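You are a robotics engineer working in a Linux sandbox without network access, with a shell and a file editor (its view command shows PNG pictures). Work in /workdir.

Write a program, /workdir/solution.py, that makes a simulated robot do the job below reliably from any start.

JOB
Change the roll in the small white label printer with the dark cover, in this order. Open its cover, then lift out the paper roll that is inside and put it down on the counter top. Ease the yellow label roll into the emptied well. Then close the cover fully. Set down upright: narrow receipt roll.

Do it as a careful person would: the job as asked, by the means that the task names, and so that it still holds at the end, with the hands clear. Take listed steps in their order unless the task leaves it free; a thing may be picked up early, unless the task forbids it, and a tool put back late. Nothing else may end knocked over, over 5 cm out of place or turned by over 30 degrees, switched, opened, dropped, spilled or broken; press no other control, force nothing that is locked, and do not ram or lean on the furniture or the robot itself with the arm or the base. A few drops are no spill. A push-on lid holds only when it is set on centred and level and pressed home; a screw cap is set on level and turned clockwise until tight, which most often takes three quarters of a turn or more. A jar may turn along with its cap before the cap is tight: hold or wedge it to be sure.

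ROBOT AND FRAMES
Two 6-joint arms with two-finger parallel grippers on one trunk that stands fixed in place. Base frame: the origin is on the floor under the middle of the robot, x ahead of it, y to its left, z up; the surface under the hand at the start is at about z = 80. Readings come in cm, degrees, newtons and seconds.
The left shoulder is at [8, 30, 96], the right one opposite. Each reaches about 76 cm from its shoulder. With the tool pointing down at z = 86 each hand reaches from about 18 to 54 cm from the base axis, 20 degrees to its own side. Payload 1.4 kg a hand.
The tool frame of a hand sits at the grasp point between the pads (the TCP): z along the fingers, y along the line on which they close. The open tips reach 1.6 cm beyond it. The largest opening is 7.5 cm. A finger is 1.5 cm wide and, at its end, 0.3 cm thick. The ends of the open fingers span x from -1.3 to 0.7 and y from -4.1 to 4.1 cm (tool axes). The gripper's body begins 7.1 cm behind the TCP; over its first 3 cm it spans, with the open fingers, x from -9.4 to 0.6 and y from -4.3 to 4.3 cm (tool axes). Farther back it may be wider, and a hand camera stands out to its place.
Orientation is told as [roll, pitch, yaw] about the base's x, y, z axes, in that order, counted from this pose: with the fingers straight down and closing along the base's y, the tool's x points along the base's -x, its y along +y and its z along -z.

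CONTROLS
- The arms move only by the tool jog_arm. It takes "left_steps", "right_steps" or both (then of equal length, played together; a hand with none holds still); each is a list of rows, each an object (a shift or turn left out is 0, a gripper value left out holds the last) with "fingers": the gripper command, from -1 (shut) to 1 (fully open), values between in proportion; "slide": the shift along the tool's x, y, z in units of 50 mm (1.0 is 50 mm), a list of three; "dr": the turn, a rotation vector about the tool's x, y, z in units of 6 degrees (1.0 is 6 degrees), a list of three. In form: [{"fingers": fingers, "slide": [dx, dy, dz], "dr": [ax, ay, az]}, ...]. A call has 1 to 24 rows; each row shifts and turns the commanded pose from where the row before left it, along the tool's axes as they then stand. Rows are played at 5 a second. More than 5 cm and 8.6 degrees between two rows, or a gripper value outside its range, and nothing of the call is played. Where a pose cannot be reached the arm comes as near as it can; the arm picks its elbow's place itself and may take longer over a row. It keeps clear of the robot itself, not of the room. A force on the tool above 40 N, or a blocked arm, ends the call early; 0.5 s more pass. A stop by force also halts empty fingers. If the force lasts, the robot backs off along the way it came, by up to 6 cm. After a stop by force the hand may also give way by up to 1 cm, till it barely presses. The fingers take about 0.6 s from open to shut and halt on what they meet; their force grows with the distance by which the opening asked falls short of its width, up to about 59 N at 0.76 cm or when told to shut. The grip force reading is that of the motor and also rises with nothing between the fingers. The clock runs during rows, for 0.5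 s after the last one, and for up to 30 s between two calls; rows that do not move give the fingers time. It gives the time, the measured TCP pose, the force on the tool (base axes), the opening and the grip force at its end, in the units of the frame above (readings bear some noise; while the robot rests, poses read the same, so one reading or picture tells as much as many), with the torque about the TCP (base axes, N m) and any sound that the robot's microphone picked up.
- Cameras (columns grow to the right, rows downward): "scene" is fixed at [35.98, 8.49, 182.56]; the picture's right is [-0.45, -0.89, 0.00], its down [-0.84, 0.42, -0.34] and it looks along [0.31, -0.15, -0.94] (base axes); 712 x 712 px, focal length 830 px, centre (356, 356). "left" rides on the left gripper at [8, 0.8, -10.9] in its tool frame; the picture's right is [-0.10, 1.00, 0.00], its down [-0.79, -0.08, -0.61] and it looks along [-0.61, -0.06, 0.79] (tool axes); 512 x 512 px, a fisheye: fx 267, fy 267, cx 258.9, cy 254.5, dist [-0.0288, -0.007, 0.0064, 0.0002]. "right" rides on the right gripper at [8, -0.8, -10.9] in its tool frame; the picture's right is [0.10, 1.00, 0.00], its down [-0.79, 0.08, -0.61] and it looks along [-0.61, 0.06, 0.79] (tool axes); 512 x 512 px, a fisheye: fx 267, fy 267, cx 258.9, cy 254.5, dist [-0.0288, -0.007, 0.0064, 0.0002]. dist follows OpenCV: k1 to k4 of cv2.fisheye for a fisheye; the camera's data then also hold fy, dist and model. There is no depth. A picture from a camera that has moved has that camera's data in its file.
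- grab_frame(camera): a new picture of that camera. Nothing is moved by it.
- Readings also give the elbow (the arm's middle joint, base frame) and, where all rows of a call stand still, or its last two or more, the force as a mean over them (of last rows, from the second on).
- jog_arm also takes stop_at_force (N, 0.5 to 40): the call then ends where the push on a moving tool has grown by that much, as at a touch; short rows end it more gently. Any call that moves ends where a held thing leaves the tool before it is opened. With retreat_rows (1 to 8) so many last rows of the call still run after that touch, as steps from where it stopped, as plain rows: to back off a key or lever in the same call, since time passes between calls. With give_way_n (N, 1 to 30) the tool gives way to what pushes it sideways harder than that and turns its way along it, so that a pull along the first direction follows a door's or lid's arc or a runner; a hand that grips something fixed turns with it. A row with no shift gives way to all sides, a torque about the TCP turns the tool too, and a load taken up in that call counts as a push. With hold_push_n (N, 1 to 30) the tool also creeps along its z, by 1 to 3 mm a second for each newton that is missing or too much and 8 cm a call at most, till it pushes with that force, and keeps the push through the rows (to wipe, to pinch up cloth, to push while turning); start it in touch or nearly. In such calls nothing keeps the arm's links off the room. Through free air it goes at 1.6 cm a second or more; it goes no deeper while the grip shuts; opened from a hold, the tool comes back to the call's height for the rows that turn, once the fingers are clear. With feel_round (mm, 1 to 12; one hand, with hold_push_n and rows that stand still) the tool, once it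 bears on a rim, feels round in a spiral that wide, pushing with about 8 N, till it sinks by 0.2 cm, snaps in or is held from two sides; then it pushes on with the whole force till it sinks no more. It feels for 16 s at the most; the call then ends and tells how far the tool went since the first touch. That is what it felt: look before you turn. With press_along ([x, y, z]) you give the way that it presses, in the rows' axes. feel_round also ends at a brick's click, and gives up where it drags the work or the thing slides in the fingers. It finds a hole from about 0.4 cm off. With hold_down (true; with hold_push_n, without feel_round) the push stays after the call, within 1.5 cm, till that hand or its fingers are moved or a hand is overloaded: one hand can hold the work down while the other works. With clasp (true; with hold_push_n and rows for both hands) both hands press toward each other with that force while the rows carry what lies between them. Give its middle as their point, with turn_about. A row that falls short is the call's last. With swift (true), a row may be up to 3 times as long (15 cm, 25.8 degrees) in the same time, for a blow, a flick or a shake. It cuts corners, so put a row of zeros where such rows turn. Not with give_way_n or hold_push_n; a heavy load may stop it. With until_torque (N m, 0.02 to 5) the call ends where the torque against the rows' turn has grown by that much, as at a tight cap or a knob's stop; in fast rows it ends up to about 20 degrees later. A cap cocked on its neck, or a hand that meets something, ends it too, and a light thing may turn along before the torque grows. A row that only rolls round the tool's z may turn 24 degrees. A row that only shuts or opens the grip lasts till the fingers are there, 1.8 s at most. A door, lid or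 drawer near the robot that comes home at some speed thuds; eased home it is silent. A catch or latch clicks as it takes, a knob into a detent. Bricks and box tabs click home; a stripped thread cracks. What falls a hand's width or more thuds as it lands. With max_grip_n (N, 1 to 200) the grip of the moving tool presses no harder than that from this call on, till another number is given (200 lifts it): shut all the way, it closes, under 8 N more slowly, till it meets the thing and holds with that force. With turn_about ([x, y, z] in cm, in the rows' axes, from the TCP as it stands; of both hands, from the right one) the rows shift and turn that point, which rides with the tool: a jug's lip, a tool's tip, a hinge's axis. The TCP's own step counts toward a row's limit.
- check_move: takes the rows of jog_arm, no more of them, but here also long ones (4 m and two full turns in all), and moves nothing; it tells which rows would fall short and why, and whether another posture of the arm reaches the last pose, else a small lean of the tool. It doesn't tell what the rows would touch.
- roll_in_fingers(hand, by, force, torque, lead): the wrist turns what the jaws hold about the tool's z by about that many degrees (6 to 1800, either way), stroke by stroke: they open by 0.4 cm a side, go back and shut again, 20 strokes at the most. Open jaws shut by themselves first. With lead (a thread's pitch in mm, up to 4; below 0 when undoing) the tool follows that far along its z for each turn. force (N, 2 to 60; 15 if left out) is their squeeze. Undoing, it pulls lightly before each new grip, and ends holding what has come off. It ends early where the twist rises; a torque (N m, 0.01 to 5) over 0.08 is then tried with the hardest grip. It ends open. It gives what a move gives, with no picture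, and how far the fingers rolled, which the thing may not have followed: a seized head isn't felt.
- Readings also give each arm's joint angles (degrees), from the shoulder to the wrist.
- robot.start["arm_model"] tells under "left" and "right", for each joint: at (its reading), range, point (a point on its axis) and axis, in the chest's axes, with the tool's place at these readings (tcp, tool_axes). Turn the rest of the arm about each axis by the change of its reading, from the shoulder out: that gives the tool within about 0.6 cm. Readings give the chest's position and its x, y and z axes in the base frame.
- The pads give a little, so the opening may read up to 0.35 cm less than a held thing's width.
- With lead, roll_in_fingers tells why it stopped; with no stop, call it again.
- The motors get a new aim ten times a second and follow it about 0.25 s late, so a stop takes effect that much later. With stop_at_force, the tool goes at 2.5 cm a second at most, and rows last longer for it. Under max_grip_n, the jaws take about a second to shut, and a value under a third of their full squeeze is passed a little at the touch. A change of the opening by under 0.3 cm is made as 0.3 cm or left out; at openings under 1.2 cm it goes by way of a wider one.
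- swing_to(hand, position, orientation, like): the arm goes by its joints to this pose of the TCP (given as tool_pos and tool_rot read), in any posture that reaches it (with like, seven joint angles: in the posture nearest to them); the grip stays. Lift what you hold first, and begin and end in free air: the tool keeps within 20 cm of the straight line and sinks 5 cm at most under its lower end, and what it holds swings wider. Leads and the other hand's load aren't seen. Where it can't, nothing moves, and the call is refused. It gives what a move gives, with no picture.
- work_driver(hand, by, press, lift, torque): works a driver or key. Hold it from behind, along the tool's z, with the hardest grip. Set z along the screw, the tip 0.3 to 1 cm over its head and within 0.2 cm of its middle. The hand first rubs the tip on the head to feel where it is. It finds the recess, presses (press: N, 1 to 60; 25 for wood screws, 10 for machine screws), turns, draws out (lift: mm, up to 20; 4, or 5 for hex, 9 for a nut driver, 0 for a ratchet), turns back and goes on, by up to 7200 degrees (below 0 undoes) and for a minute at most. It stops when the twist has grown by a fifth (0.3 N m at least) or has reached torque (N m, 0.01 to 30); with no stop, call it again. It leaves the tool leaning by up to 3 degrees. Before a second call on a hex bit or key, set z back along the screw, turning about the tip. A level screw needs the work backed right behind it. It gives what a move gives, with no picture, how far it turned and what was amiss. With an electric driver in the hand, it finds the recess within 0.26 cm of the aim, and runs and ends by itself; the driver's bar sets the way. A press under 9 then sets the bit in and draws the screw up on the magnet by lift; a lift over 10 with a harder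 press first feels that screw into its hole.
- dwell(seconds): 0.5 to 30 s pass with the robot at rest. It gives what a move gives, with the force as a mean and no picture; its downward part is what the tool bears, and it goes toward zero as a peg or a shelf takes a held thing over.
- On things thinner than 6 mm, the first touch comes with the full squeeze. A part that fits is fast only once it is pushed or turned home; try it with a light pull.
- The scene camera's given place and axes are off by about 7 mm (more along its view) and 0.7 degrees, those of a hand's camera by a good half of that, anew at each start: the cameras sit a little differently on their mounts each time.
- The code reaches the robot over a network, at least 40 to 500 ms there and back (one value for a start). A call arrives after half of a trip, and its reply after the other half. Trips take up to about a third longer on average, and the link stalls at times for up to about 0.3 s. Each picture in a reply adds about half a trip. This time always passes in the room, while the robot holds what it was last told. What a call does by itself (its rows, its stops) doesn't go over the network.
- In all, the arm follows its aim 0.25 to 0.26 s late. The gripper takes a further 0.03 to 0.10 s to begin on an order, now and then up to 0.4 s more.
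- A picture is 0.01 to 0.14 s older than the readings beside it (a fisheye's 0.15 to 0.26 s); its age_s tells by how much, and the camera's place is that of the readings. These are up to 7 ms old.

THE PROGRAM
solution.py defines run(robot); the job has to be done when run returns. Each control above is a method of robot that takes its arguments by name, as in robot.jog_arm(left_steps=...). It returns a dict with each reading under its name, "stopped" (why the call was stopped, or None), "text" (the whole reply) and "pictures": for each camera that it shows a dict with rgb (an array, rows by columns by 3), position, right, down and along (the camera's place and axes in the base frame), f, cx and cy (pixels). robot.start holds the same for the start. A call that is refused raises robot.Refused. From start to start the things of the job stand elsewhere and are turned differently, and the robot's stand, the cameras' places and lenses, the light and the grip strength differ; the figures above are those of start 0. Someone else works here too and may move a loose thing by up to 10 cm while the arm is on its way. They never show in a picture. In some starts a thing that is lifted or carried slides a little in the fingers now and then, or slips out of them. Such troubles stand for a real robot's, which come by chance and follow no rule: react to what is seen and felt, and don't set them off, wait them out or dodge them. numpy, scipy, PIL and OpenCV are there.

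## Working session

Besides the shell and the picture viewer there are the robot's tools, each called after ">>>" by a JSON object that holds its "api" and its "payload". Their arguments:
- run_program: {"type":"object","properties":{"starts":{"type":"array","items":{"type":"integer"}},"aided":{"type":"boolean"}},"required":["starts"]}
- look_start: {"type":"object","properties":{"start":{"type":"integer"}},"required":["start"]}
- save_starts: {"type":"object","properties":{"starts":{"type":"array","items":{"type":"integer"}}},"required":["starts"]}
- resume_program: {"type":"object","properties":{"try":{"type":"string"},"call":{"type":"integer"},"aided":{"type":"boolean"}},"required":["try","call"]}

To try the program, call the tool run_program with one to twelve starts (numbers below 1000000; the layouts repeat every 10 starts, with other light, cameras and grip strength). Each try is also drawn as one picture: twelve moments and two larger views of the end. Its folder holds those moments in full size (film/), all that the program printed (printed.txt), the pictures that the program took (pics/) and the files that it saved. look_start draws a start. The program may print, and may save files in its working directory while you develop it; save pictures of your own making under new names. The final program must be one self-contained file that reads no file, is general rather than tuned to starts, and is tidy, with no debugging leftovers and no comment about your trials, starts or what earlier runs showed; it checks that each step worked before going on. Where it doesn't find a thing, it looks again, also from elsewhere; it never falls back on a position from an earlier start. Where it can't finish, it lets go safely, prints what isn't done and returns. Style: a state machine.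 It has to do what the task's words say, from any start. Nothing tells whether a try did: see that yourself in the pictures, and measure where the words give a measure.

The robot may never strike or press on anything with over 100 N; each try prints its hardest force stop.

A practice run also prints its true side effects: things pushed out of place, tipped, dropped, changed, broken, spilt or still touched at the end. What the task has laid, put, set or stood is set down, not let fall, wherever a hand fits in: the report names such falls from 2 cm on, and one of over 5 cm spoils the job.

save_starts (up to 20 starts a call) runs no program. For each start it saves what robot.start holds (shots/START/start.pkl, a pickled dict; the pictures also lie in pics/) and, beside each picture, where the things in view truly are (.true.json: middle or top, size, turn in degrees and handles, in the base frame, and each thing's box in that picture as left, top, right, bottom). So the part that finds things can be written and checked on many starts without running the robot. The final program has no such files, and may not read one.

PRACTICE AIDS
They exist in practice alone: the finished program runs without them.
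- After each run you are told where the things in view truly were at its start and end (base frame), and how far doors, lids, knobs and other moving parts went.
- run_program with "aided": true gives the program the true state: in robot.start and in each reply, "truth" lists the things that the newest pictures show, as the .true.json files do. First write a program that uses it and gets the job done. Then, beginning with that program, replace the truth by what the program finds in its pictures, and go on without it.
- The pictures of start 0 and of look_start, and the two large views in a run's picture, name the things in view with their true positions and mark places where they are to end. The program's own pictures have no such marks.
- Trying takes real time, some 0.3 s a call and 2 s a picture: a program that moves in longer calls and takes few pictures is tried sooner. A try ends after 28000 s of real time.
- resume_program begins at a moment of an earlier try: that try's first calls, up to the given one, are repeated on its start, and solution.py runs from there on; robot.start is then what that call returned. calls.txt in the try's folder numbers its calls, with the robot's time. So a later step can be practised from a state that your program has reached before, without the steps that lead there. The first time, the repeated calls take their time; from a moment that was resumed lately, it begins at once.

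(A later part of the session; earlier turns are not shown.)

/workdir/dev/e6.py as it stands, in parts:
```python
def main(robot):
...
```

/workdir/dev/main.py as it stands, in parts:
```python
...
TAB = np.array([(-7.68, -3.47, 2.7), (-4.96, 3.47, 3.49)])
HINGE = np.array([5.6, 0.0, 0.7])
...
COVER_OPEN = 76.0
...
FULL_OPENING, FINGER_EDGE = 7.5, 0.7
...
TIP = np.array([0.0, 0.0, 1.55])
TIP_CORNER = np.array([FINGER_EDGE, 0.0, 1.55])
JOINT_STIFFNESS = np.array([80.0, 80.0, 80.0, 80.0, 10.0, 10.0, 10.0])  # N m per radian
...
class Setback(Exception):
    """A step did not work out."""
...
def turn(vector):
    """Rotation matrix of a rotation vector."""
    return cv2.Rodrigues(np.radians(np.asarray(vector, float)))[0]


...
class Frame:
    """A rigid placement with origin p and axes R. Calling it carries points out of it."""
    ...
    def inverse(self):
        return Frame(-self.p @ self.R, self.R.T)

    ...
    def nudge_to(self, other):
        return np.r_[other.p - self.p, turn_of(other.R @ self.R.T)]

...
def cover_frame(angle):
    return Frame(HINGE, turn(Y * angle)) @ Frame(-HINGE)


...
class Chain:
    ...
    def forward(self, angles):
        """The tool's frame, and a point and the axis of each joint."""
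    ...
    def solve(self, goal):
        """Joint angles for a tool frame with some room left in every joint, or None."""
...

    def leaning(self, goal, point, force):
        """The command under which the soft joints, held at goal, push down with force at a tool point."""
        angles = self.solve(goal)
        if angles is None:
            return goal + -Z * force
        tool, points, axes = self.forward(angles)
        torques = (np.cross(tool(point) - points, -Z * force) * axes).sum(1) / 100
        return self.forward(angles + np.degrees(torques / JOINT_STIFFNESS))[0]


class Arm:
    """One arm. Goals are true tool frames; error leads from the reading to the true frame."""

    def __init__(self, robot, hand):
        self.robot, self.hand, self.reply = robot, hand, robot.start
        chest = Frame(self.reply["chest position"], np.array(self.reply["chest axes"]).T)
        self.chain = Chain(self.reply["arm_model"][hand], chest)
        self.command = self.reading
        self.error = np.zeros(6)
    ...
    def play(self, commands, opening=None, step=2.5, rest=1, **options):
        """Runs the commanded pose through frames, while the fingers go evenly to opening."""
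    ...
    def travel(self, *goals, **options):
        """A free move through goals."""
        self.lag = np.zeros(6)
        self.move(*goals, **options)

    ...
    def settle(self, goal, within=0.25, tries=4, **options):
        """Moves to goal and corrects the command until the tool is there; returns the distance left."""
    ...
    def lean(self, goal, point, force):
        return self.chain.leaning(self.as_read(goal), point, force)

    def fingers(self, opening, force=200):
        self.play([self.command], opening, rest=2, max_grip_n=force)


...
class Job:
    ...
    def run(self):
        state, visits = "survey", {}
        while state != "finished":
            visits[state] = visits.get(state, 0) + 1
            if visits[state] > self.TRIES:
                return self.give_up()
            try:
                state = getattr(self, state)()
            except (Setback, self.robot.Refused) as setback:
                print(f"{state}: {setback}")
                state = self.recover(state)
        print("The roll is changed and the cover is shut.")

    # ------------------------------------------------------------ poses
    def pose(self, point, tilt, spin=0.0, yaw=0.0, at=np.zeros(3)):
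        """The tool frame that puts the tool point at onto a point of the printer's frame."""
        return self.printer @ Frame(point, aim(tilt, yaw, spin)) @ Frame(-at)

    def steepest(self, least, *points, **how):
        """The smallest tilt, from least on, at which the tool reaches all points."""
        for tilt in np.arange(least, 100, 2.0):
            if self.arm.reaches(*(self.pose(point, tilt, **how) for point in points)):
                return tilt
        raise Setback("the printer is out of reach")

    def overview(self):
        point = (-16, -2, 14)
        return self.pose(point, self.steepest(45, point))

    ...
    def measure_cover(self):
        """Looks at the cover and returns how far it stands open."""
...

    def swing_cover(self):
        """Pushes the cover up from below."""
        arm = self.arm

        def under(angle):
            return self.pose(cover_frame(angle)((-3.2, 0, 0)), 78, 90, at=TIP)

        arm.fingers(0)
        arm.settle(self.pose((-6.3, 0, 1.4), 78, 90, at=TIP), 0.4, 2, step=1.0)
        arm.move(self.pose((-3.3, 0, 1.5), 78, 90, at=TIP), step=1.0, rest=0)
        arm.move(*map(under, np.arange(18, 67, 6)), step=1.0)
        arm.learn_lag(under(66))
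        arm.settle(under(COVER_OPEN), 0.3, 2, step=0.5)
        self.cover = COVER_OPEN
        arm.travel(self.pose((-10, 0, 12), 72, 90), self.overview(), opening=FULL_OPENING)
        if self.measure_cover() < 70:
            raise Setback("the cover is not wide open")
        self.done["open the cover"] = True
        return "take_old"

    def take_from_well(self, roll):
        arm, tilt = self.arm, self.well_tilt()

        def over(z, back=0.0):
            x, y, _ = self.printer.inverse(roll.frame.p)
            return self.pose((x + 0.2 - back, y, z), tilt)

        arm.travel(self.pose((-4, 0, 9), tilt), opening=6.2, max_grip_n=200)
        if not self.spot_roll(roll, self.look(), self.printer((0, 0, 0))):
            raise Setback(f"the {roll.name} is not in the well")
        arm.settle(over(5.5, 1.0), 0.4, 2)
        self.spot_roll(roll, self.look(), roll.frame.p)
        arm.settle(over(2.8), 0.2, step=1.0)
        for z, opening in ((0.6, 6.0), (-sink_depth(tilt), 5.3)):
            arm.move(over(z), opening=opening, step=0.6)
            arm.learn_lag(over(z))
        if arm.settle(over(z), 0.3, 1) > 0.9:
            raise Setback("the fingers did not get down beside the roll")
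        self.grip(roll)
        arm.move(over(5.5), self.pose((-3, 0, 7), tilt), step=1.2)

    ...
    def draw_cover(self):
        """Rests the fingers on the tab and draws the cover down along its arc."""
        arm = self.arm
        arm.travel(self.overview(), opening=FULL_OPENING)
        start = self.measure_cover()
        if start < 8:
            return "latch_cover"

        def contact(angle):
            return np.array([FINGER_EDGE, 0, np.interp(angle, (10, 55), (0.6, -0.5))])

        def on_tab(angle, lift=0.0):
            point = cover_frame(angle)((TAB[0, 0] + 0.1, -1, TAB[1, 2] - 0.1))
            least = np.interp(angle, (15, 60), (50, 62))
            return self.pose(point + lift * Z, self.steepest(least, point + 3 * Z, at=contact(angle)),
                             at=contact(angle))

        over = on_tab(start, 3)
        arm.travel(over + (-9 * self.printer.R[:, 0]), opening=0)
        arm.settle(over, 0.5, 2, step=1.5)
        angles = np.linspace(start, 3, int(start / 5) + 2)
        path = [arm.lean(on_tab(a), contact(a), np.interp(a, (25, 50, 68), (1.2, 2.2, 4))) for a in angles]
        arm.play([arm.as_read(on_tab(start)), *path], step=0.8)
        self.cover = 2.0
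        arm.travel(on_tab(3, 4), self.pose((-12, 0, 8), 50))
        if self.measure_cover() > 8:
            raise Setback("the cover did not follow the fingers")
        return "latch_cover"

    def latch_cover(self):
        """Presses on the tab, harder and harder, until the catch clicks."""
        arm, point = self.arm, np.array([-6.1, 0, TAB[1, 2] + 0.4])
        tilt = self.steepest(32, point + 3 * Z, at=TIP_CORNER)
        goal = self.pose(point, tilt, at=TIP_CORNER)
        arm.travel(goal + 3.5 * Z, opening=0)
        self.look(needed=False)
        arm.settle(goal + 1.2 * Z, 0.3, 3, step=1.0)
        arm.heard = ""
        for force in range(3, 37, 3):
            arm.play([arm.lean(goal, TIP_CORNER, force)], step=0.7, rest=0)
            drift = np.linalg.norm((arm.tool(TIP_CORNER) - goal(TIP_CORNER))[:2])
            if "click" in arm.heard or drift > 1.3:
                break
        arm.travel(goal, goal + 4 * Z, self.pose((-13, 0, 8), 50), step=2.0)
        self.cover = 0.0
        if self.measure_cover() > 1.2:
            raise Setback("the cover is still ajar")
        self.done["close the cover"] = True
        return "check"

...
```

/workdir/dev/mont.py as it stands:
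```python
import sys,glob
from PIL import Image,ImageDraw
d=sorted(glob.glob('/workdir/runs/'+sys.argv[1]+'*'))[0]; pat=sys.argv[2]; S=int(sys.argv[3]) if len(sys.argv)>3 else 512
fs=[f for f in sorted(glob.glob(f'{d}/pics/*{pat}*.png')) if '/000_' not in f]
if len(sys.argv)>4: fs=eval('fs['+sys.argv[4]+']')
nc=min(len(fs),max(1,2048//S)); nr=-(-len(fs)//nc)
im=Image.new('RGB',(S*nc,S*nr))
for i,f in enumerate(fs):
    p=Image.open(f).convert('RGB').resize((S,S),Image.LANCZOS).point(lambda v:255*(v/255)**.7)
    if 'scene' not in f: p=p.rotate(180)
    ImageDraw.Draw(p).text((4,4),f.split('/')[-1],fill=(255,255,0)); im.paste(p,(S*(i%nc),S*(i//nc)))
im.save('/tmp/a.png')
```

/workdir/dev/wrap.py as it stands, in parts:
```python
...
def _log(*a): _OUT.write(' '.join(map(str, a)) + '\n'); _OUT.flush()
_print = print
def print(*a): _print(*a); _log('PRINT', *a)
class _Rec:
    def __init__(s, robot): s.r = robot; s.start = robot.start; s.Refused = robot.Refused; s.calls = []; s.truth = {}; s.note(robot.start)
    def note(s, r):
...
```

```bash
cd /workdir && for r in 002 003 004; do echo == $r; cat runs/${r}_start0/out.txt runs/${r}_start0/printed.txt 2>/dev/null | grep -v snap | cut -c1-170 | head -40; done; sed -n '/def run/,$p' runs/004_start0/solution.py | head -50
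```

```text
== 002
 t 0.9 cmd [ 39.81 -30.31  88.47] meas [ 39.81 -30.34  88.47] d [ 0.   -0.03  0.  ] drot [0. 0. 0.] F [0.5, 0.0, -0.8] w 7.49 0.1 stop None pics []
clock: 0.9
left_tool_pos: [39.78, 29.69, 88.57]
left_tool_rot: [-0.4, -0.2, -0.6]
left_wrist_force: [0.0, -0.9, 0.2]
left_mean force: [-0.01, -0.04, -0.09]
left_moment: [0.01, -0.03, 0.0]
left_gripper_width: 7.49
left_gripper_force: 0.2
left_joint angles: [0.4, 26.7, 0.0, 93.2, 59.9, 89.6, -0.3]
left_elbow: [19.81, 29.9, 119.59]
right_tool_pos: [39.81, -30.34, 88.47]
right_tool_rot: [-0.4, -0.3, 0.0]
right_wrist_force: [0.5, 0.0, -0.8]
right_mean force: [-0.12, -0.28, -0.33]
right_moment: [-0.02, 0.01, 0.04]
right_gripper_width: 7.49
right_gripper_force: 0.1
right_joint angles: [-0.3, 26.8, 0.0, 93.2, 59.7, 90.4, -0.3]
right_elbow: [19.91, -30.11, 119.59]
right joints allow a turn about the tool's z of: [120.0, -120.0]
chest position: [0.0, -0.0, 96.02]
chest axes: [[1.0, 0.0, 0.0], [0.0, 1.0, 0.0], [0.0, 0.0, 1.0]]
dict_keys(['stopped', 'text', 'clock', 'left_tool_pos', 'left_tool_rot', 'left_wrist_force', 'left_mean force', 'left_moment', 'left_gripper_width', 'left_gripper_force',
 t 2.1 cmd [ 39.81 -30.31  88.47] meas [ 39.81 -30.34  88.47] d [ 0.   -0.03  0.  ] drot [0. 0. 0.] F [-0.2, 0.2, 0.3] w 7.49 0.0 stop None pics []
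 t 4.0 cmd [ 39.81 -30.31 100.47] meas [ 39.74 -30.34  99.89] d [-0.07 -0.03 -0.58] drot [ 0.   0.5 -0.1] F [-1.8, 1.1, -2.9] w 7.49 0.1 stop None pics []
 t 5.2 cmd [ 39.81 -30.31 100.47] meas [ 39.75 -30.35  99.9 ] d [-0.06 -0.04 -0.57] drot [ 0.   0.5 -0.1] F [-2.5, 0.1, -1.7] w 7.49 0.1 stop None pics []
 t 6.3 cmd [ 39.81 -30.31 100.47] meas [ 39.76 -30.35  99.9 ] d [-0.05 -0.04 -0.57] drot [ 0.   0.4 -0.1] F [-1.3, -0.9, -1.8] w 7.49 0.2 stop None pics []
 t 9.1 cmd [ 51.  -15.6 104. ] meas [ 51.13 -15.77 103.51] d [ 0.13 -0.17 -0.49] drot [-0.07  1.1   0.32] F [-1.0, -1.2, -1.4] w 7.49 0.0 stop None pics []
taken
dict_keys(['stopped', 'text', 'taken', 'truth', 'pictures'])
 t 10.9 cmd [ 51.  -15.6 104. ] meas [ 51.13 -15.77 103.52] d [ 0.13 -0.17 -0.48] drot [-0.07  1.    0.32] F [3.0, -0.2, 1.2] w 7.49 0.0 stop None pics []
 t 12.1 cmd [ 51.  -15.6 104. ] meas [ 51.12 -15.77 103.53] d [ 0.12 -0.17 -0.47] drot [-0.07  1.    0.32] F [1.6, 0.3, 0.3] w 7.49 0.1 stop None pics []
 t 13.8 cmd [ 59.  -15.6 106. ] meas [ 58.9  -15.56 106.3 ] d [-0.1   0.04  0.3 ] drot [ 0.26 -0.3  -0.19] F [-11.4, -3.5, -6.9] w 7.49 0.1 stop None pics []
 t 16.5 cmd [ 53.  -15.6  96. ] meas [ 53.22 -15.6   95.42] d [ 0.22  0.   -0.58] drot [0.07 0.6  0.09] F [4.8, 1.1, 0.5] w 7.49 0.1 stop None pics []
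 t 21.2 cmd [ 53.  -15.6  96. ] meas [ 53.11 -15.57  96.37] d [0.11 0.03 0.37] drot [ 0.1 -0.1  0.3] F [-0.4, 0.4, 4.0] w 7.49 0.0 stop None pics []
 t 24.1 cmd [ 53.  -15.6  96. ] meas [ 53.08 -15.63  96.32] d [ 0.08 -0.03  0.32] drot [ 0.1 -0.2 -0. ] F [0.5, 0.0, 0.9] w 0.0 45.3 stop None pics []
 t 25.3 cmd [ 53.  -15.6  96. ] meas [ 53.08 -15.63  96.31] d [ 0.08 -0.03  0.31] drot [ 0.1 -0.2 -0. ] F [0.6, -0.7, 0.2] w 0.0 45.2 stop None pics []
== 003
 t 1.9 cmd [ 39.78  29.72 104.57] d [-0.13  0.   -3.58] drot [ 0.1 -0.1  0. ] F [7.7, -1.0, 3.5] w 7.49 0.1 stop None lid [-0.0] []
 t 5.1 cmd [ 63.    1.4 105. ] d [-8.58 10.81 -3.32] drot [13.13 14.93 27.84] F [-4.9, 1.4, -0.1] w 7.49 0.1 stop None lid [-0.0] []
 t 7.0 cmd [ 39.81 -30.31 100.47] d [-0.07  0.07 -0.57] drot [0.  0.5 0. ] F [-8.0, 0.3, -3.1] w 7.49 0.1 stop None lid [-0.0] []
 t 12.2 cmd [ 53.86 -15.6   96.04] d [-0.12 -0.1   0.24] drot [ 0.  -0.4  0.2] F [-0.5, -1.4, -1.1] w 5.0 0.2 stop None lid [-0.0] []
 t 15.7 cmd [ 59.46 -15.6   96.04] d [-0.32  0.03  0.44] drot [ 0.2 -0.5 -0.3] F [-7.4, -0.1, 2.2] w 5.0 0.1 stop None lid [-0.0] []
0 t 18.3 cmd [ 59.26 -15.6   96.74] d [-0.2  -0.01 -0.77] drot [-0.1  0.8 -0.3] F [0.9, 0.3, -3.6] w 5.0 0.2 stop None lid [-0.0] []
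3 t 19.4 cmd [ 59.38 -15.6   97.38] d [-0.17  0.04 -0.87] drot [-0.1  0.8 -0.3] F [-0.4, 0.6, -2.4] w 5.0 0.1 stop None lid [-0.0] []
6 t 20.6 cmd [ 59.53 -15.6   98.  ] d [-0.25  0.03 -1.16] drot [-0.3  1.3 -0.3] F [-0.1, 0.3, -3.1] w 5.0 0.1 stop None lid [-0.0] []
10 t 23.3 cmd [ 59.79 -15.6   98.83] d [-0.43  0.   -2.  ] drot [-0.6   2.6  -0.11] F [-0.6, 0.0, -5.0] w 5.0 0.1 stop None lid [-0.0] []
15 t 24.6 cmd [ 60.19 -15.6   99.83] d [-0.62  0.06 -2.97] drot [-1.1   4.4  -0.14] F [-1.4, 0.0, -4.4] w 5.0 0.6 stop None lid [0.0] []
22 t 26.1 cmd [ 60.9  -15.6  101.16] d [-1.06  0.07 -4.32] drot [-1.92  6.79  0.19] F [-4.9, -0.8, -5.1] w 5.0 1.8 stop None lid [0.0] []
30 t 27.7 cmd [ 61.89 -15.6  102.57] d [-1.62  0.13 -5.83] drot [-2.65  9.78  0.48] F [-7.2, 0.0, -5.3] w 5.04 1.9 stop None lid [0.0] []
40 t 30.7 cmd [ 63.4  -15.6  104.11] d [-1.88  0.14 -6.22] drot [-2.88 10.98  0.63] F [-12.2, -1.2, -4.7] w 5.04 2.8 stop None lid [0.0] []
50 t 32.5 cmd [ 65.15 -15.6  105.37] d [-1.57  0.13 -5.61] drot [-2.55  9.98  0.48] F [-10.2, -1.1, -3.7] w 5.04 2.7 stop None lid [0.1] []
60 t 34.2 cmd [ 67.09 -15.6  106.31] d [-1.45  0.28 -5.29] drot [-2.37  9.28  0.71] F [-11.3, -0.9, -2.9] w 5.04 1.9 stop None lid [0.0] []
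70 t 37.2 cmd [ 69.17 -15.6  106.89] d [-1.41  0.74 -4.77] drot [-2.23  8.57  1.64] F [-16.9, -1.1, -3.2] w 5.04 2.5 stop None lid [0.0] []
75 t 38.6 cmd [ 70.23 -15.6  107.04] d [-1.56  1.33 -5.02] drot [-2.02  8.95  2.75] F [-16.6, -1.8, -4.7] w 5.04 2.6 stop None lid [0.0] []
79 t 39.9 cmd [ 71.09 -15.6  107.1 ] d [-1.55  1.74 -5.08] drot [-1.78  8.75  3.58] F [-16.9, -2.1, -3.6] w 5.04 1.7 stop None lid [0.0] []
82 t 41.0 cmd [ 71.74 -15.6  107.1 ] d [-1.39  1.75 -4.73] drot [-1.65  8.25  3.39] F [-17.8, -0.6, -3.0] w 5.04 2.0 stop None lid [0.0] []
 t 44.1 cmd [ 61.74 -15.6  107.1 ] d [-1.32  0.42 -9.77] drot [-3.81 15.72  1.9 ] F [7.6, 3.1, -9.1] w 5.08 3.6 stop None lid [0.1] []
 t 49.5 cmd [ 59.  -15.6 106. ] d [ 0.12 -0.19  0.49] drot [ 0.76 -0.41  0.02] F [0.2, -0.3, 0.8] w 7.46 0.0 stop None lid [-0.0] []
== 004
 t 1.6 cmd [39.78 29.72 96.57] d [ 0.03  0.   -0.37] drot [ 0.01  0.8  -0.  ] F [-5.6, -0.9, -3.5] w 7.49 0.1 stop None lid [-0.0] []
 t 4.3 cmd [ 48.  20. 104.] d [ 0.13  0.47 -0.24] drot [0.2  0.56 0.6 ] F [2.3, -0.9, 0.0] w 7.49 0.1 stop None lid [-0.0] []
 t 7.0 cmd [ 58.    1.4 101. ] d [0.2  0.4  0.23] drot [-0.21 -0.26  0.76] F [-9.1, 3.8, -2.4] w 7.49 0.1 stop None lid [-0.0] []
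 t 8.8 cmd [ 39.81 -30.31  98.47] d [ 0.08  0.08 -0.77] drot [-0.   1.   0.1] F [-1.1, -0.3, -1.7] w 7.49 0.1 stop None lid [-0.0] []
 t 13.7 cmd [ 53.42 -15.6   92.52] d [-0.31 -0.32 -0.07] drot [-0.7  0.6  0.3] F [-1.7, -2.0, 2.0] w 0.0 45.5 stop None lid [-0.0] []
 t 17.1 cmd [ 59.22 -15.6   92.52] d [-0.21 -0.05  0.51] drot [-0.1 -0.7  0. ] F [-2.9, 0.3, 2.0] w 0.0 45.3 stop None lid [-0.0] []
w1.3 t 19.5 cmd [ 59.22 -15.6   92.67] d [-0.22 -0.01  0.24] drot [-0.3 -0.4  0. ] F [-4.6, -0.4, 0.6] w 1.26 0.1 stop None lid [0.0] []
w1.7 t 21.1 cmd [ 59.22 -15.6   92.87] d [-0.2   0.01  0.25] drot [-0.3 -0.8  0. ] F [-2.6, -0.7, 0.8] w 1.68 0.0 stop None lid [3.0] []
w2.1 t 24.1 cmd [ 59.22 -15.6   93.07] d [-0.17 -0.02  0.26] drot [-0.  -1.1 -0.1] F [-1.8, 0.4, 0.1] w 2.03 0.0 stop None lid [3.4] []
w2.5 t 25.3 cmd [ 59.22 -15.6   93.27] d [-0.13  0.    0.31] drot [-0.  -1.3 -0.1] F [-1.4, 0.5, -2.7] w 2.52 0.1 stop None lid [5.4] []
w3.0 t 26.9 cmd [ 59.22 -15.6   93.52] d [-0.12  0.03  0.31] drot [-0.  -1.4 -0.1] F [-1.6, 0.6, -1.0] w 2.97 0.1 stop None lid [7.4] []
w3.5 t 29.4 cmd [ 59.22 -15.6   93.77] d [-0.11 -0.07  0.28] drot [-0.  -1.4 -0.2] F [0.8, 0.1, -3.7] w 3.46 0.0 stop None lid [9.4] []
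w4.5 t 31.0 cmd [ 59.22 -15.6   94.27] d [ 0.   -0.05  0.27] drot [ 0.1 -1.6 -0.3] F [-2.3, -0.4, -1.6] w 4.44 0.0 stop None lid [13.6] []
 t 34.0 cmd [ 59.22 -15.6   94.52] d [-0.07  0.03 -0.63] drot [-0.4  0.5 -0.1] F [0.5, -0.4, -1.7] w 0.0 43.9 stop None lid [13.6] []
15 t 37.0 cmd [ 59.67 -15.6   96.72] d [-0.16  0.   -0.92] drot [-0.5  0.9 -0.1] F [2.9, 1.6, -4.2] w 0.0 44.3 stop None lid [13.6] []
22 t 38.6 cmd [ 60.34 -15.6   98.07] d [-0.29  0.06 -1.27] drot [-0.6   1.4  -0.11] F [-0.3, 0.8, -3.3] w 0.0 44.2 stop None lid [13.6] []
30 t 40.1 cmd [ 61.3  -15.6   99.49] d [-0.84  0.19 -2.64] drot [-1.22  3.99  0.56] F [-8.1, -1.3, -3.0] w 0.0 44.4 stop None lid [13.9] []
40 t 43.2 cmd [ 62.76 -15.6  101.07] d [-1.19  0.62 -3.29] drot [-1.46  5.38  1.33] F [-9.7, -1.0, -1.0] w 0.0 44.0 stop None lid [17.7] []
50 t 44.9 cmd [ 64.48 -15.6  102.36] d [-0.87  0.51 -1.41] drot [-0.72  2.79  0.98] F [-10.5, -1.0, -0.9] w 0.0 43.7 stop None lid [37.0] []
60 t 46.7 cmd [ 66.39 -15.6  103.34] d [-0.52  0.41 -0.7 ] drot [-0.41  1.5   0.69] F [-11.6, -1.3, -0.4] w 0.0 44.0 stop None lid [51.6] []
70 t 49.9 cmd [ 68.44 -15.6  103.97] d [-0.39  0.32 -0.36] drot [-0.3  1.1  0.4] F [-9.6, -1.2, 1.0] w 0.0 44.1 stop None lid [63.6] []
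75 t 51.2 cmd [ 69.5  -15.6  104.15] d [-0.24  0.26 -0.22] drot [-0.2  0.8  0.2] F [-11.6, -1.9, -0.6] w 0.0 44.7 stop None lid [69.9] []
79 t 52.5 cmd [ 70.36 -15.6  104.22] d [-0.26  0.22 -0.14] drot [-0.2  0.7  0.1] F [-8.5, -1.1, -0.9] w 0.0 44.4 stop None lid [74.3] []
82 t 53.7 cmd [ 71.   -15.6  104.24] d [-0.23  0.19 -0.09] drot [-0.1  0.6 -0. ] F [-9.2, -1.2, -0.1] w 0.0 43.7 stop None lid [77.6] []
 t 56.7 cmd [ 61.   -15.6  104.24] d [ 0.21 -0.05 -0.49] drot [-0.4  0.9  0.1] F [6.1, 0.6, -1.0] w 0.0 44.2 stop None lid [77.4] []
 t 62.2 cmd [ 59.  -15.6 106. ] d [ 0.   -0.08  0.35] drot [ 0.7  -0.41 -0.05] F [-8.0, -3.7, -5.6] w 7.49 0.0 stop None lid [77.4] []
def run(robot):
    a=A(robot); b=A(robot,'left')
    T={t['name']:t for t in robot.start['truth']}
    w=np.array(T['label printer']['centre'])+[0,4.4,0]
    b.go(b.p+[0,0,8]); b.go([48,20,104],pose(50,-20)); b.go([w[0]-9,w[1]+17,101],pose(60,-65))
    a.go(a.p+[0,0,10])
    R=pose(82,0,90)
    off=-(1.6*R[:,2])+[0,0,0.0]
    a.go(lidpt(w,-12,92.3,0)+off,R,fingers=-1); a.snap(); a.snap(cam='left')
    a.go(lidpt(w,-6.2,92.3,0)+off,R,step=1); a.snap(); a.snap(cam='left')
    p0=a.p.copy()
    for wd in (1.3,1.7,2.1,2.5,3.0,3.5,4.5):
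        a.go(p0+[0,0,max(0,wd-1)/2],fingers=wd/3.75-1,tag='w%.1f'%wd)
        if wd in (1.7,3.0,4.5): a.snap(); a.snap(cam='left')
    a.go(p0+[0,0,2.],fingers=-1); a.snap(); a.snap(cam='left')
    for ang in (15,22,30,40,50,60,70,75,79,82):
        r=a.go(lidpt(w,-6.6,93.4,ang)+off,R,step=0.7,tag=str(ang))
        if ang in (30,60,82): a.snap(); a.snap(cam='left')
        if [t['now'] for t in r['truth'] if t['name']=='label printer lid'][0]<2: return
    a.go(a.p+[-10,0,0]); a.snap(); a.snap(cam='left')
    a.go([w[0]-8,w[1],106],pose(50),fingers=1); a.snap(); a.snap(cam='scene')
```

```bash
cd /workdir && python - <<'E'
import re
s=open('dev/main.py').read()
old=s[s.index('    def leaning(self, goal'):s.index('class Arm:')]
new='''    def leaning(self, goal, point, force):
        """The command under which the soft joints, held at goal, push with a force at a point of the tool."""
        angles = self.solve(goal)
        if angles is None:
            return goal + 0.7 * force[2] * Z
        tool, points, axes = self.forward(angles)
        torques = (np.cross(tool(point) - points, force) * axes).sum(1) / 100
        return self.forward(angles + np.degrees(torques / JOINT_STIFFNESS))[0]


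'''
s=s.replace(old,new)
s=s.replace("np.interp(a, (25, 50, 68), (1.2, 2.2, 4))) for","-Z * np.interp(a, (25, 50, 68), (1.2, 2.2, 4))) for")
s=s.replace("arm.lean(goal, TIP_CORNER, force)","arm.lean(goal, TIP_CORNER, -Z * force)")
old=s[s.index('    def swing_cover(self):'):s.index('    def take_from_well')]
new='''    def swing_cover(self):
        """Pushes the tab along its arc from below, with no more force than it takes."""
        arm = self.arm
        spot = np.array([-6.6, 0, TAB[0, 2] - 0.2])

        def under(angle, gap=0.0):
            point = cover_frame(angle)(spot - gap * Z)
            return self.pose(point, self.steepest(80, point + 2 * Z, spin=90, at=TIP), 90, at=TIP)

        def reached():
            x, _, z = self.printer.inverse(arm.tool(TIP)) - HINGE
            return np.degrees(np.arctan2(z, -x) - np.arcsin((spot - HINGE)[2] / np.hypot(x, z)))

        arm.fingers(0)
        arm.settle(under(self.cover, 0.6), 0.4, 2, step=1.0)
        angle, force = self.cover, 2.0
        for _ in range(22):
            target = min(angle + 8, COVER_OPEN)
            push = force * self.printer.R @ cover_frame(target).R[:, 2]
            arm.play([arm.lean(under(target), TIP, push)], step=0.8)
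            angle = max(angle, reached())
            force = np.clip(force + 0.2 * (target - angle), 0, 14)
            print("   swing", round(target), round(angle, 1), round(force, 1))
            if angle > COVER_OPEN - 1:
                break
        self.cover = angle
        arm.travel(under(angle, 2), self.pose((-10, 0, 13), 75, 90), self.overview(), opening=FULL_OPENING)
        if self.measure_cover() < 71:
            raise Setback("the cover is not wide open")
        self.done["open the cover"] = True
        return "take_old"

'''
s=s.replace(old,new)
s=s.replace('''        print("The roll is changed and the cover is shut.")
''','''        if all(self.done.values()):
            print("The roll is changed and the cover is shut.")
''')
open('dev/main.py','w').write(s)
w=open('dev/wrap.py').read()
w=w.replace("def print(*a): _print(*a); _log('PRINT', *a)","def print(*a):\n    if not str(a[0]).startswith('  '): _print(*a)\n    _log('PRINT', *a)")
open('dev/wrap.py','w').write(w)
E
cat dev/main.py dev/wrap.py > solution.py
```

```text
(no output)
```

>>> {"api": "run_program", "payload": {"starts": [0], "aided": true}}

```text
start 0: the program ran to its end; ended at 30 s after 20 calls; force stops 0; side effects: label printer is still touched; label printer lid is still touched; picture: runs/012_start0/film.png
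truly, at the start (base frame, cm): label printer lid middle [65.6, -15.6, 92.2], turned to -0.0 degrees (shut 0.0, open 79.0); narrow receipt roll middle [67.0, -15.6, 88.2], turned 90.0 degrees; sales counter top top [59.5, 25.0, 80.0], turned -90.0 degrees; yellow label roll middle [38.4, -23.1, 82.2], turned -30.0 degrees; label printer well top [67.0, -15.6, 86.0], turned -90.0 degrees; bundle of void invoices middle [38.5, 37.0, 80.3], turned -90.0 degrees; label printer print key middle [60.8, -26.4, 91.7], slid to -0.0 (shut 0.0, open 0.4); label printer middle [67.0, -20.0, 85.5], turned -90.0 degrees; fresh ribbon cassette middle [35.5, -59.0, 81.4], turned -90.0 degrees; label printer power switch middle [72.5, -27.9, 91.5], turned to -7.0 degrees (shut -7.0, open 7.0); banknote counter start key middle [64.3, 52.6, 95.7], slid to -0.0 (shut 0.0, open 0.4); wad of banknotes middle [37.5, 63.0, 80.5], turned -90.0 degrees; uv note checker power switch middle [74.7, 28.0, 94.5], turned to -7.0 degrees (shut -7.0, open 7.0); uv note checker middle [71.8, 35.0, 87.0], turned -90.0 degrees; receipt printer lid middle [71.1, 11.9, 90.2], turned to -0.0 degrees (shut 0.0, open 79.0); dot matrix invoice printer lid middle [70.8, -52.8, 95.0], turned to -0.0 degrees (shut 0.0, open 79.0)
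truly, at the end (base frame, cm): label printer lid middle [67.3, -14.8, 92.7], turned to 3.8 degrees (shut 0.0, open 79.0); narrow receipt roll middle [68.6, -14.9, 88.2], turned 85.0 degrees; sales counter top top [59.5, 25.0, 80.0], turned -90.0 degrees; yellow label roll middle [38.4, -23.1, 82.2], turned -30.0 degrees; label printer well top [68.6, -14.9, 86.0], turned -95.0 degrees; bundle of void invoices middle [38.5, 37.0, 80.3], turned -90.0 degrees; label printer print key middle [61.5, -25.2, 91.7], slid to -0.0 (shut 0.0, open 0.4); label printer middle [68.3, -19.3, 85.5], turned -95.0 degrees; receipt printer print key middle [67.3, 2.1, 89.7], slid to -0.0 (shut 0.0, open 0.4); label printer power switch middle [73.1, -27.7, 91.5], turned to -7.0 degrees (shut -7.0, open 7.0); receipt printer power switch middle [77.0, 0.6, 89.5], turned to -7.0 degrees (shut -7.0, open 7.0); receipt printer middle [72.5, 8.0, 84.5], turned -90.0 degrees; receipt printer lid middle [71.1, 11.9, 90.2], turned to -0.0 degrees (shut 0.0, open 79.0); label printer cord middle [85.1, -26.5, 83.5]; banknote counter start key middle [64.3, 52.6, 95.7], slid to -0.0 (shut 0.0, open 0.4); wad of banknotes middle [37.5, 63.0, 80.5], turned -90.0 degrees
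truly, parts that move: label printer lid turns from 0 (shut) to 79 (open) degrees: -0 at the start, -0 to 3.9 on the way, 3.8 at the end; label printer print key slides from 0 (shut) to 4 (open) mm: -0 at the start, -0 to -0 on the way, -0 at the end; label printer power switch turns from -7 (shut) to 7 (open) degrees: -7 at the start, -7 to -7 on the way, -7 at the end; banknote counter start key slides from 0 (shut) to 4 (open) mm: -0 at the start, -0 to -0 on the way, -0 at the end; uv note checker power switch turns from -7 (shut) to 7 (open) degrees: -7 at the start, -7 to -7 on the way, -7 at the end; receipt printer lid turns from 0 (shut) to 79 (open) degrees: -0 at the start, -0 to -0 on the way, -0 at the end; dot matrix invoice printer lid turns from 0 (shut) to 79 (open) degrees: -0 at the start, -0 to -0 on the way, -0 at the end; receipt printer print key slides from 0 (shut) to 4 (open) mm: -0 at the start, -0 to -0 on the way, -0 at the end
pry_cover: the printer is not where it was
Not done: open the cover; stand the old roll on the counter; put the yellow roll into the well; close the cover
```

```bash
cd /workdir && sed -n '/== swing/,$p' runs/012_start0/out.txt | cut -c1-175
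```

```text
(no output)
```

```bash
cd /workdir && cat runs/012_start0/out.txt | cut -c1-175; python dev/mont.py 012 right 600 -3:
```

```text
== survey 0 t 0 P[67.0,-20.0,85.5]/0.0 W[67.0,-15.6,88.2]/0 Y[38.4,-23.1,82.2]/0 lid -0.0
  spot 0 yellow roll scene True 1.00/60 [-28.51  -7.72  -8.9 ] up true [-28.6   -7.55  -8.8 ] tilt 0
    mv 1 tcp [-26.57 -15.04   4.1 ] tilt 1 dev [-0.09 -0.02 -0.37] lag [0. 0. 0.] w 7.49 F [-1.3, -0.6, -3.0] 
    mv 2 tcp [-15.97  -1.89  13.59] tilt 44 dev [ 0.02  0.11 -0.41] lag [0. 0. 0.] w 7.49 F [0.4, -0.6, -1.1] 
  track 3 True 0.99/229 [-0.83  0.1  -0.36  0.75  1.73 -1.66]
  track 4 True 0.99/229 [-0.84  0.11 -0.36  0.74  1.73 -1.65]
== pry_cover 4 t 4.6 P[67.0,-20.0,85.5]/0.0 W[67.0,-15.6,88.2]/0 Y[38.4,-23.1,82.2]/0 lid -0.0
    mv 5 tcp [-15.93  -0.12   8.4 ] tilt 70 dev [ 0.07 -0.12  0.4 ] lag [0. 0. 0.] w 0.0 F [-0.6, -0.1, 3.0] 
  track 6 True 0.92/137 [-0.54 -0.12 -0.58  1.5   1.84 -0.48]
    mv 7 tcp [-13.92  -0.01   2.77] tilt 82 dev [ 0.11 -0.01  0.55] lag [0. 0. 0.] w 0.0 F [-0.5, -0.8, 2.7] 
    mv 8 tcp [-13.99  -0.02   2.04] tilt 82 dev [ 0.16 -0.03  0.38] lag [-0.11  0.01 -0.55] w 0.0 F [0.8, -0.5, 2.3] 
  track 9 True 0.91/96 [-0.25 -0.12 -0.68  1.78  1.44  0.  ]
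    mv 10 tcp [-11.17  -0.06   1.14] tilt 83 dev [-0.02 -0.07  0.28] lag [-0.11  0.01 -0.55] w 0.0 F [-3.7, 0.2, 2.1] 
    mv 11 tcp [-11.11   0.01   0.46] tilt 81 dev [-0.09 -0.05 -0.68] lag [ 0.02  0.07 -0.28] w 0.0 F [-1.2, 0.2, -2.0] 
    mv 12 tcp [-10.97   0.01   1.19] tilt 81 dev [-0.02 -0.04 -0.9 ] lag [0.09 0.05 0.68] w 0.0 F [0.0, -0.7, -2.8] 
  track 13 True 0.91/95 [-0.34 -0.06 -0.75  1.96  1.6   0.45]
    mv 14 tcp [-8.42  0.78  2.62] tilt 83 dev [-0.68  0.72  0.53] lag [0.09 0.05 0.68] w 0.0 F [-11.4, -0.7, 3.6] 
    mv 15 tcp [-8.01  0.92  2.53] tilt 84 dev [-0.87  1.64  1.65] lag [ 0.68 -0.72 -0.53] w 0.0 F [-11.6, 0.3, 4.6] 
    mv 16 tcp [-7.72  0.9   2.41] tilt 84 dev [-0.77  2.54  2.64] lag [ 0.87 -1.64 -1.65] w 0.0 F [-13.2, 1.0, 5.9] 
  track 17 False 0.36/33 [-0.34 -0.06 -0.75  1.96  1.6   0.45]
    mv 18 tcp [-7.76  0.9   1.75] tilt 82 dev [-0.81  2.54  1.88] lag [ 0.87 -1.64 -1.65] w 1.4 F [-11.7, 0.7, 5.0] 
    mv 19 tcp [-7.65  0.76  2.39] tilt 82 dev [-0.7   2.4   1.12] lag [ 0.87 -1.64 -1.65] w 4.17 F [-5.8, 2.2, -0.6] 
  track 20 False 0.35/33 [-0.34 -0.06 -0.75  1.96  1.6   0.45]
PRINT pry_cover: the printer is not where it was
== recover 20 t 29.2 P[68.3,-19.3,85.5]/-5.0 W[68.6,-14.9,88.2]/0 Y[38.4,-23.1,82.2]/0 lid 3.8
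== give_up 20 t 29.2 P[68.3,-19.3,85.5]/-5.0 W[68.6,-14.9,88.2]/0 Y[38.4,-23.1,82.2]/0 lid 3.8
PRINT Not done: open the cover; stand the old roll on the counter; put the yellow roll into the well; close the cover
END P[68.3,-19.3,85.5]/-5.0 W[68.6,-14.9,88.2]/0 Y[38.4,-23.1,82.2]/0 lid 3.8 cpu 2 calls 20
```

View /tmp/a.png

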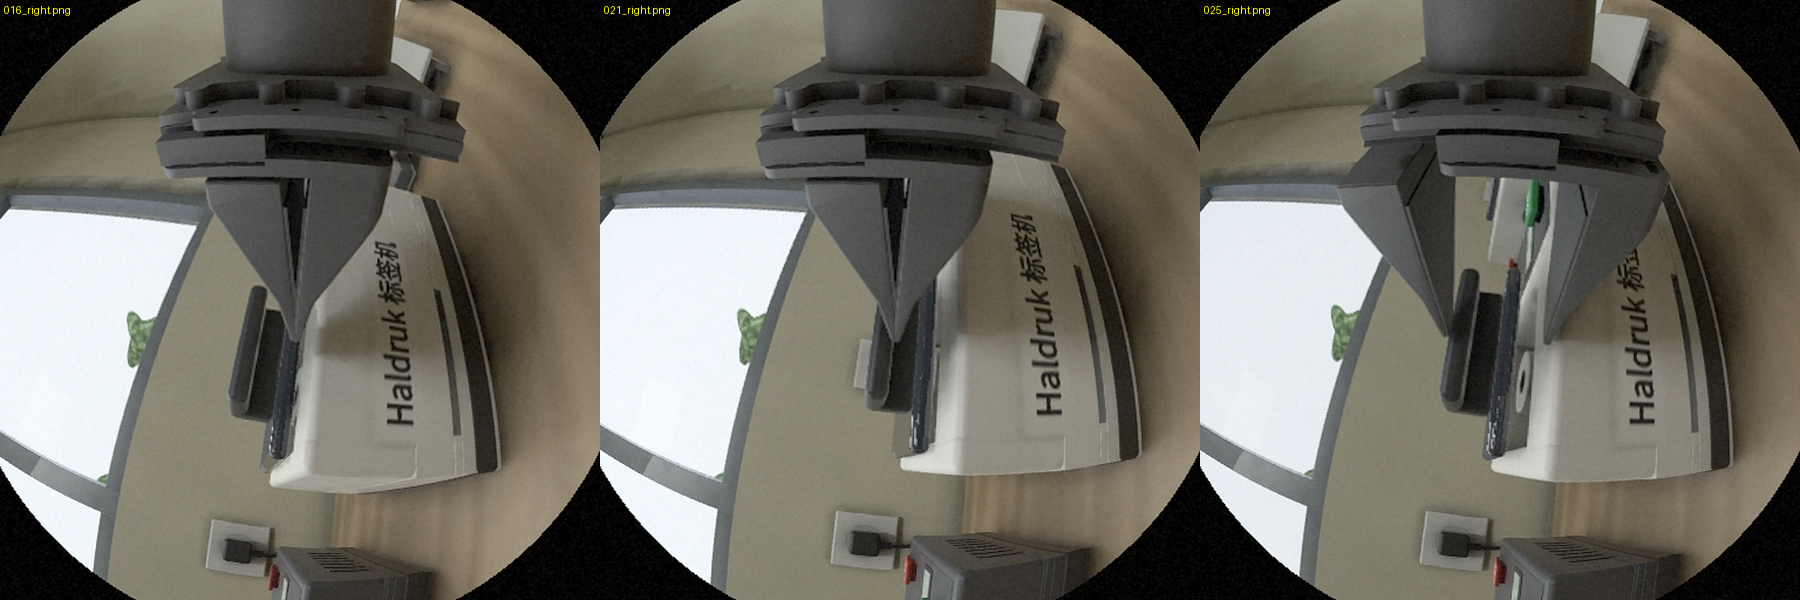

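```bash
cd /workdir/dev && cat > fr.py <<'E'
import os; os.environ['OMP_NUM_THREADS']=os.environ['OPENBLAS_NUM_THREADS']='1'
import pickle,sys,glob
from main import *
np.set_printoptions(precision=2,suppress=True,linewidth=220,floatmode='fixed',sign=' ')
def ik(ch,goal,q):
    q=np.array(q,float);w=np.array([1,1,1,.3,.3,.3]);use=[0,1,3,4,5,6]
    for _ in range(30):
        t,p,a=ch.forward(q);m=w*t.nudge_to(goal)
        if np.linalg.norm(m)<1e-3:break
        J=(w*np.c_[np.radians(np.cross(a,t.p-p)),a]).T[:,use]
        q[use]+=J.T@np.linalg.solve(J@J.T+1e-5*np.eye(6),m)
    return q
def load(run):
    st,calls=pickle.load(open(glob.glob(f'../runs/{run}*/rec.pkl')[0],'rb'))
    R=type('R',(),{'start':st});a=Arm(R,'right');cmd=a.command;qc=np.array(st['right_joint angles']);out=[]
    for i,(n,k,r) in enumerate(calls):
        if n!='jog_arm':continue
        path=[]
        for row in k['right_steps']:
            cmd=cmd@Frame(np.array(row.get('slide',(0,0,0)))*5,turn(np.array(row.get('dr',(0,0,0)))*6))
            qc=ik(a.chain,cmd,qc);path.append(qc)
        a.reply=r
        out.append(dict(i=i+1,path=np.array(path),q=ik(a.chain,a.reading,r['right_joint angles']),read=np.array(r['right_joint angles']),cmd=cmd,tool=a.reading))
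    return a,out
if __name__=='__main__':
    a,out=load(sys.argv[1]);use=[0,1,3,4,5,6];pq=out[0]['q']
    print(a.chain.limits)
    for o in out:
        print('%3d'%o['i'],'q',o['q'][use].round(0).astype(int),'dq',(o['q']-pq)[use].clip(-9,9),'e',(o['path'][-1]-o['q'])[use]);pq=o['q']
E
python fr.py 011; python fr.py 012
```

```text
[[-148.00  -88.00    0.00    2.00  -88.00    2.00 -118.00]
 [ 173.00  118.00    0.00  175.00   88.00  178.00  118.00]]
  1 q [  0  25  80  75  90   0] dq [ 0.00  0.00  0.00  0.00  0.00  0.00] e [ 0.05 -0.97  0.36 -0.39 -0.00 -0.05]
  2 q [  20   13   83   42  103   14] dq [ 9.00 -9.00  2.54 -9.00  9.00  9.00] e [-0.03 -0.97  0.66 -0.87  0.34 -0.01]
  5 q [ 18   4 136 -31 105  94] dq [-1.73 -9.00  9.00 -9.00  1.97  9.00] e [ 0.39  0.56  0.59 -0.96  0.74  0.28]
  7 q [ 18  27 142 -72 107  91] dq [ 0.47  9.00  5.45 -9.00  2.00 -3.35] e [ 0.22  0.62  0.22 -0.62  0.55 -0.12]
  8 q [ 19  28 142 -73 107  91] dq [ 0.06  1.01  0.16 -1.16  0.46  0.05] e [ 0.36  0.24  0.25 -0.05  0.63 -0.29]
 10 q [ 18  32 136 -71 107  90] dq [-0.83  4.35 -6.08  1.83 -0.08 -0.48] e [ 0.06  0.18 -0.29  0.84  0.18 -0.14]
 12 q [ 16  35 128 -67 106  90] dq [-1.55  3.25 -7.55  4.27 -1.26 -0.05] e [-0.02  0.49 -0.74  0.97  0.12 -0.34]
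 13 q [ 16  35 127 -66 106  90] dq [-0.11  0.16 -1.16  1.52 -0.07 -0.27] e [-0.10  0.35 -0.54  0.88 -0.21 -0.29]
 15 q [ 16  35 127 -65 105  90] dq [-0.51  0.05 -0.10  0.43 -1.01  0.08] e [-0.16  0.58 -0.43 -0.18 -0.15 -0.12]
 16 q [ 16  34 127 -65 105  90] dq [ 0.00 -1.64 -0.24  0.54  0.18 -0.13] e [-0.16 -0.57 -0.25  2.13 -0.33  0.01]
 18 q [ 16  34 127 -63 105  90] dq [-0.04 -0.11 -0.01  1.46 -0.10 -0.06] e [-0.12 -0.45 -0.25  0.66 -0.24  0.07]
 19 q [ 16  33 126 -58 106  90] dq [ 0.21 -0.13 -0.63  5.14  0.41  0.52] e [ 0.11 -0.79 -0.59  1.02  0.31  0.33]
 20 q [ 16  32 126 -57 106  91] dq [ 0.05 -1.61 -0.08  1.19  0.20  0.72] e [ 0.20 -0.52 -0.35 -0.03  0.39  0.30]
 21 q [ 15  35 119 -53 105  91] dq [-0.75  3.09 -7.09  4.06 -0.83 -0.14] e [-0.16  0.35 -1.22 -0.16  0.13  0.24]
 22 q [ 14  33 103 -30 102  91] dq [-0.83 -1.78 -9.00  9.00 -2.86 -0.22] e [-0.78  0.03 -2.29 -3.80  1.56  0.20]
 23 q [ 13  36  95 -28 102  90] dq [-0.94  3.12 -8.43  2.56  0.35 -0.39] e [-1.02 -0.40 -1.71 -4.91  2.23  0.82]
 24 q [ 13  36  95 -28 102  91] dq [-0.12  0.00  0.09 -0.29 -0.05  0.56] e [-1.24 -1.07 -0.57 -5.13  2.76  1.10]
 25 q [ 13  36  95 -29 102  91] dq [-0.07 -0.00  0.53 -1.03  0.02  0.41] e [-1.39 -1.76  0.07 -4.55  3.02  0.88]
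 26 q [  20   12   84   40  105   13] dq [ 6.62 -9.00 -9.00  9.00  2.60 -9.00] e [ 0.48  0.55 -0.63  0.21  0.65 -0.10]
[[-148.00  -88.00    0.00    2.00  -88.00    2.00 -118.00]
 [ 173.00  118.00    0.00  175.00   88.00  178.00  118.00]]
  1 q [  0  25  81  75  90   0] dq [ 0.00  0.00  0.00  0.00  0.00  0.00] e [ 0.04 -0.71  0.02 -0.21 -0.00 -0.06]
  2 q [  20   13   83   41  103   14] dq [ 9.00 -9.00  2.42 -9.00  9.00  9.00] e [ 0.03 -0.73  0.44 -0.55  0.44  0.04]
  5 q [ 18   4 137 -31 105  94] dq [-1.56 -9.00  9.00 -9.00  2.33  9.00] e [ 0.27  0.49  0.37 -0.63  0.28  0.18]
  7 q [ 19  26 142 -72 108  91] dq [ 0.59  9.00  5.17 -9.00  2.37 -3.54] e [ 0.13  0.80  0.23 -0.62  0.21 -0.28]
  8 q [ 19  28 142 -73 108  91] dq [ 0.03  1.41  0.17 -1.26  0.05 -0.10] e [ 0.21  0.20  0.27  0.03  0.33 -0.47]
 10 q [ 18  32 136 -72 107  90] dq [-1.06  4.64 -6.06  1.30 -0.41 -0.48] e [ 0.09 -0.29 -0.22  1.52  0.08 -0.21]
 11 q [ 18  32 135 -70 107  90] dq [ 0.06 -0.07 -0.45  2.41  0.01  0.06] e [ 0.01 -1.22 -0.21  1.15 -0.05 -0.20]
 12 q [ 18  31 135 -69 107  90] dq [-0.03 -0.96 -0.24  0.58  0.06 -0.08] e [-0.01 -1.19  0.04  0.23 -0.14 -0.09]
 14 q [ 17  33 128 -67 105  90] dq [-0.72  1.96 -6.77  2.56 -1.97 -0.24] e [-0.63  0.72 -1.34  1.74  0.98 -0.18]
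 15 q [ 17  34 127 -67 105  90] dq [-0.13  1.01 -1.10 -0.24 -0.45  0.18] e [-1.17  1.45 -1.44  2.86  2.33 -0.39]
 16 q [ 17  35 127 -67 105  90] dq [-0.06  0.57 -0.72  0.16  0.15 -0.09] e [-1.66  1.71 -0.95  3.88  3.51 -0.51]
 18 q [ 17  35 127 -65 105  90] dq [ 0.05  0.00 -0.08  1.64  0.11 -0.19] e [-1.71  1.51 -0.87  2.44  3.41 -0.32]
 19 q [ 17  34 126 -63 105  90] dq [-0.16 -1.33 -0.24  1.79  0.04  0.06] e [-1.55  0.09 -0.68  3.46  3.37 -0.38]
```

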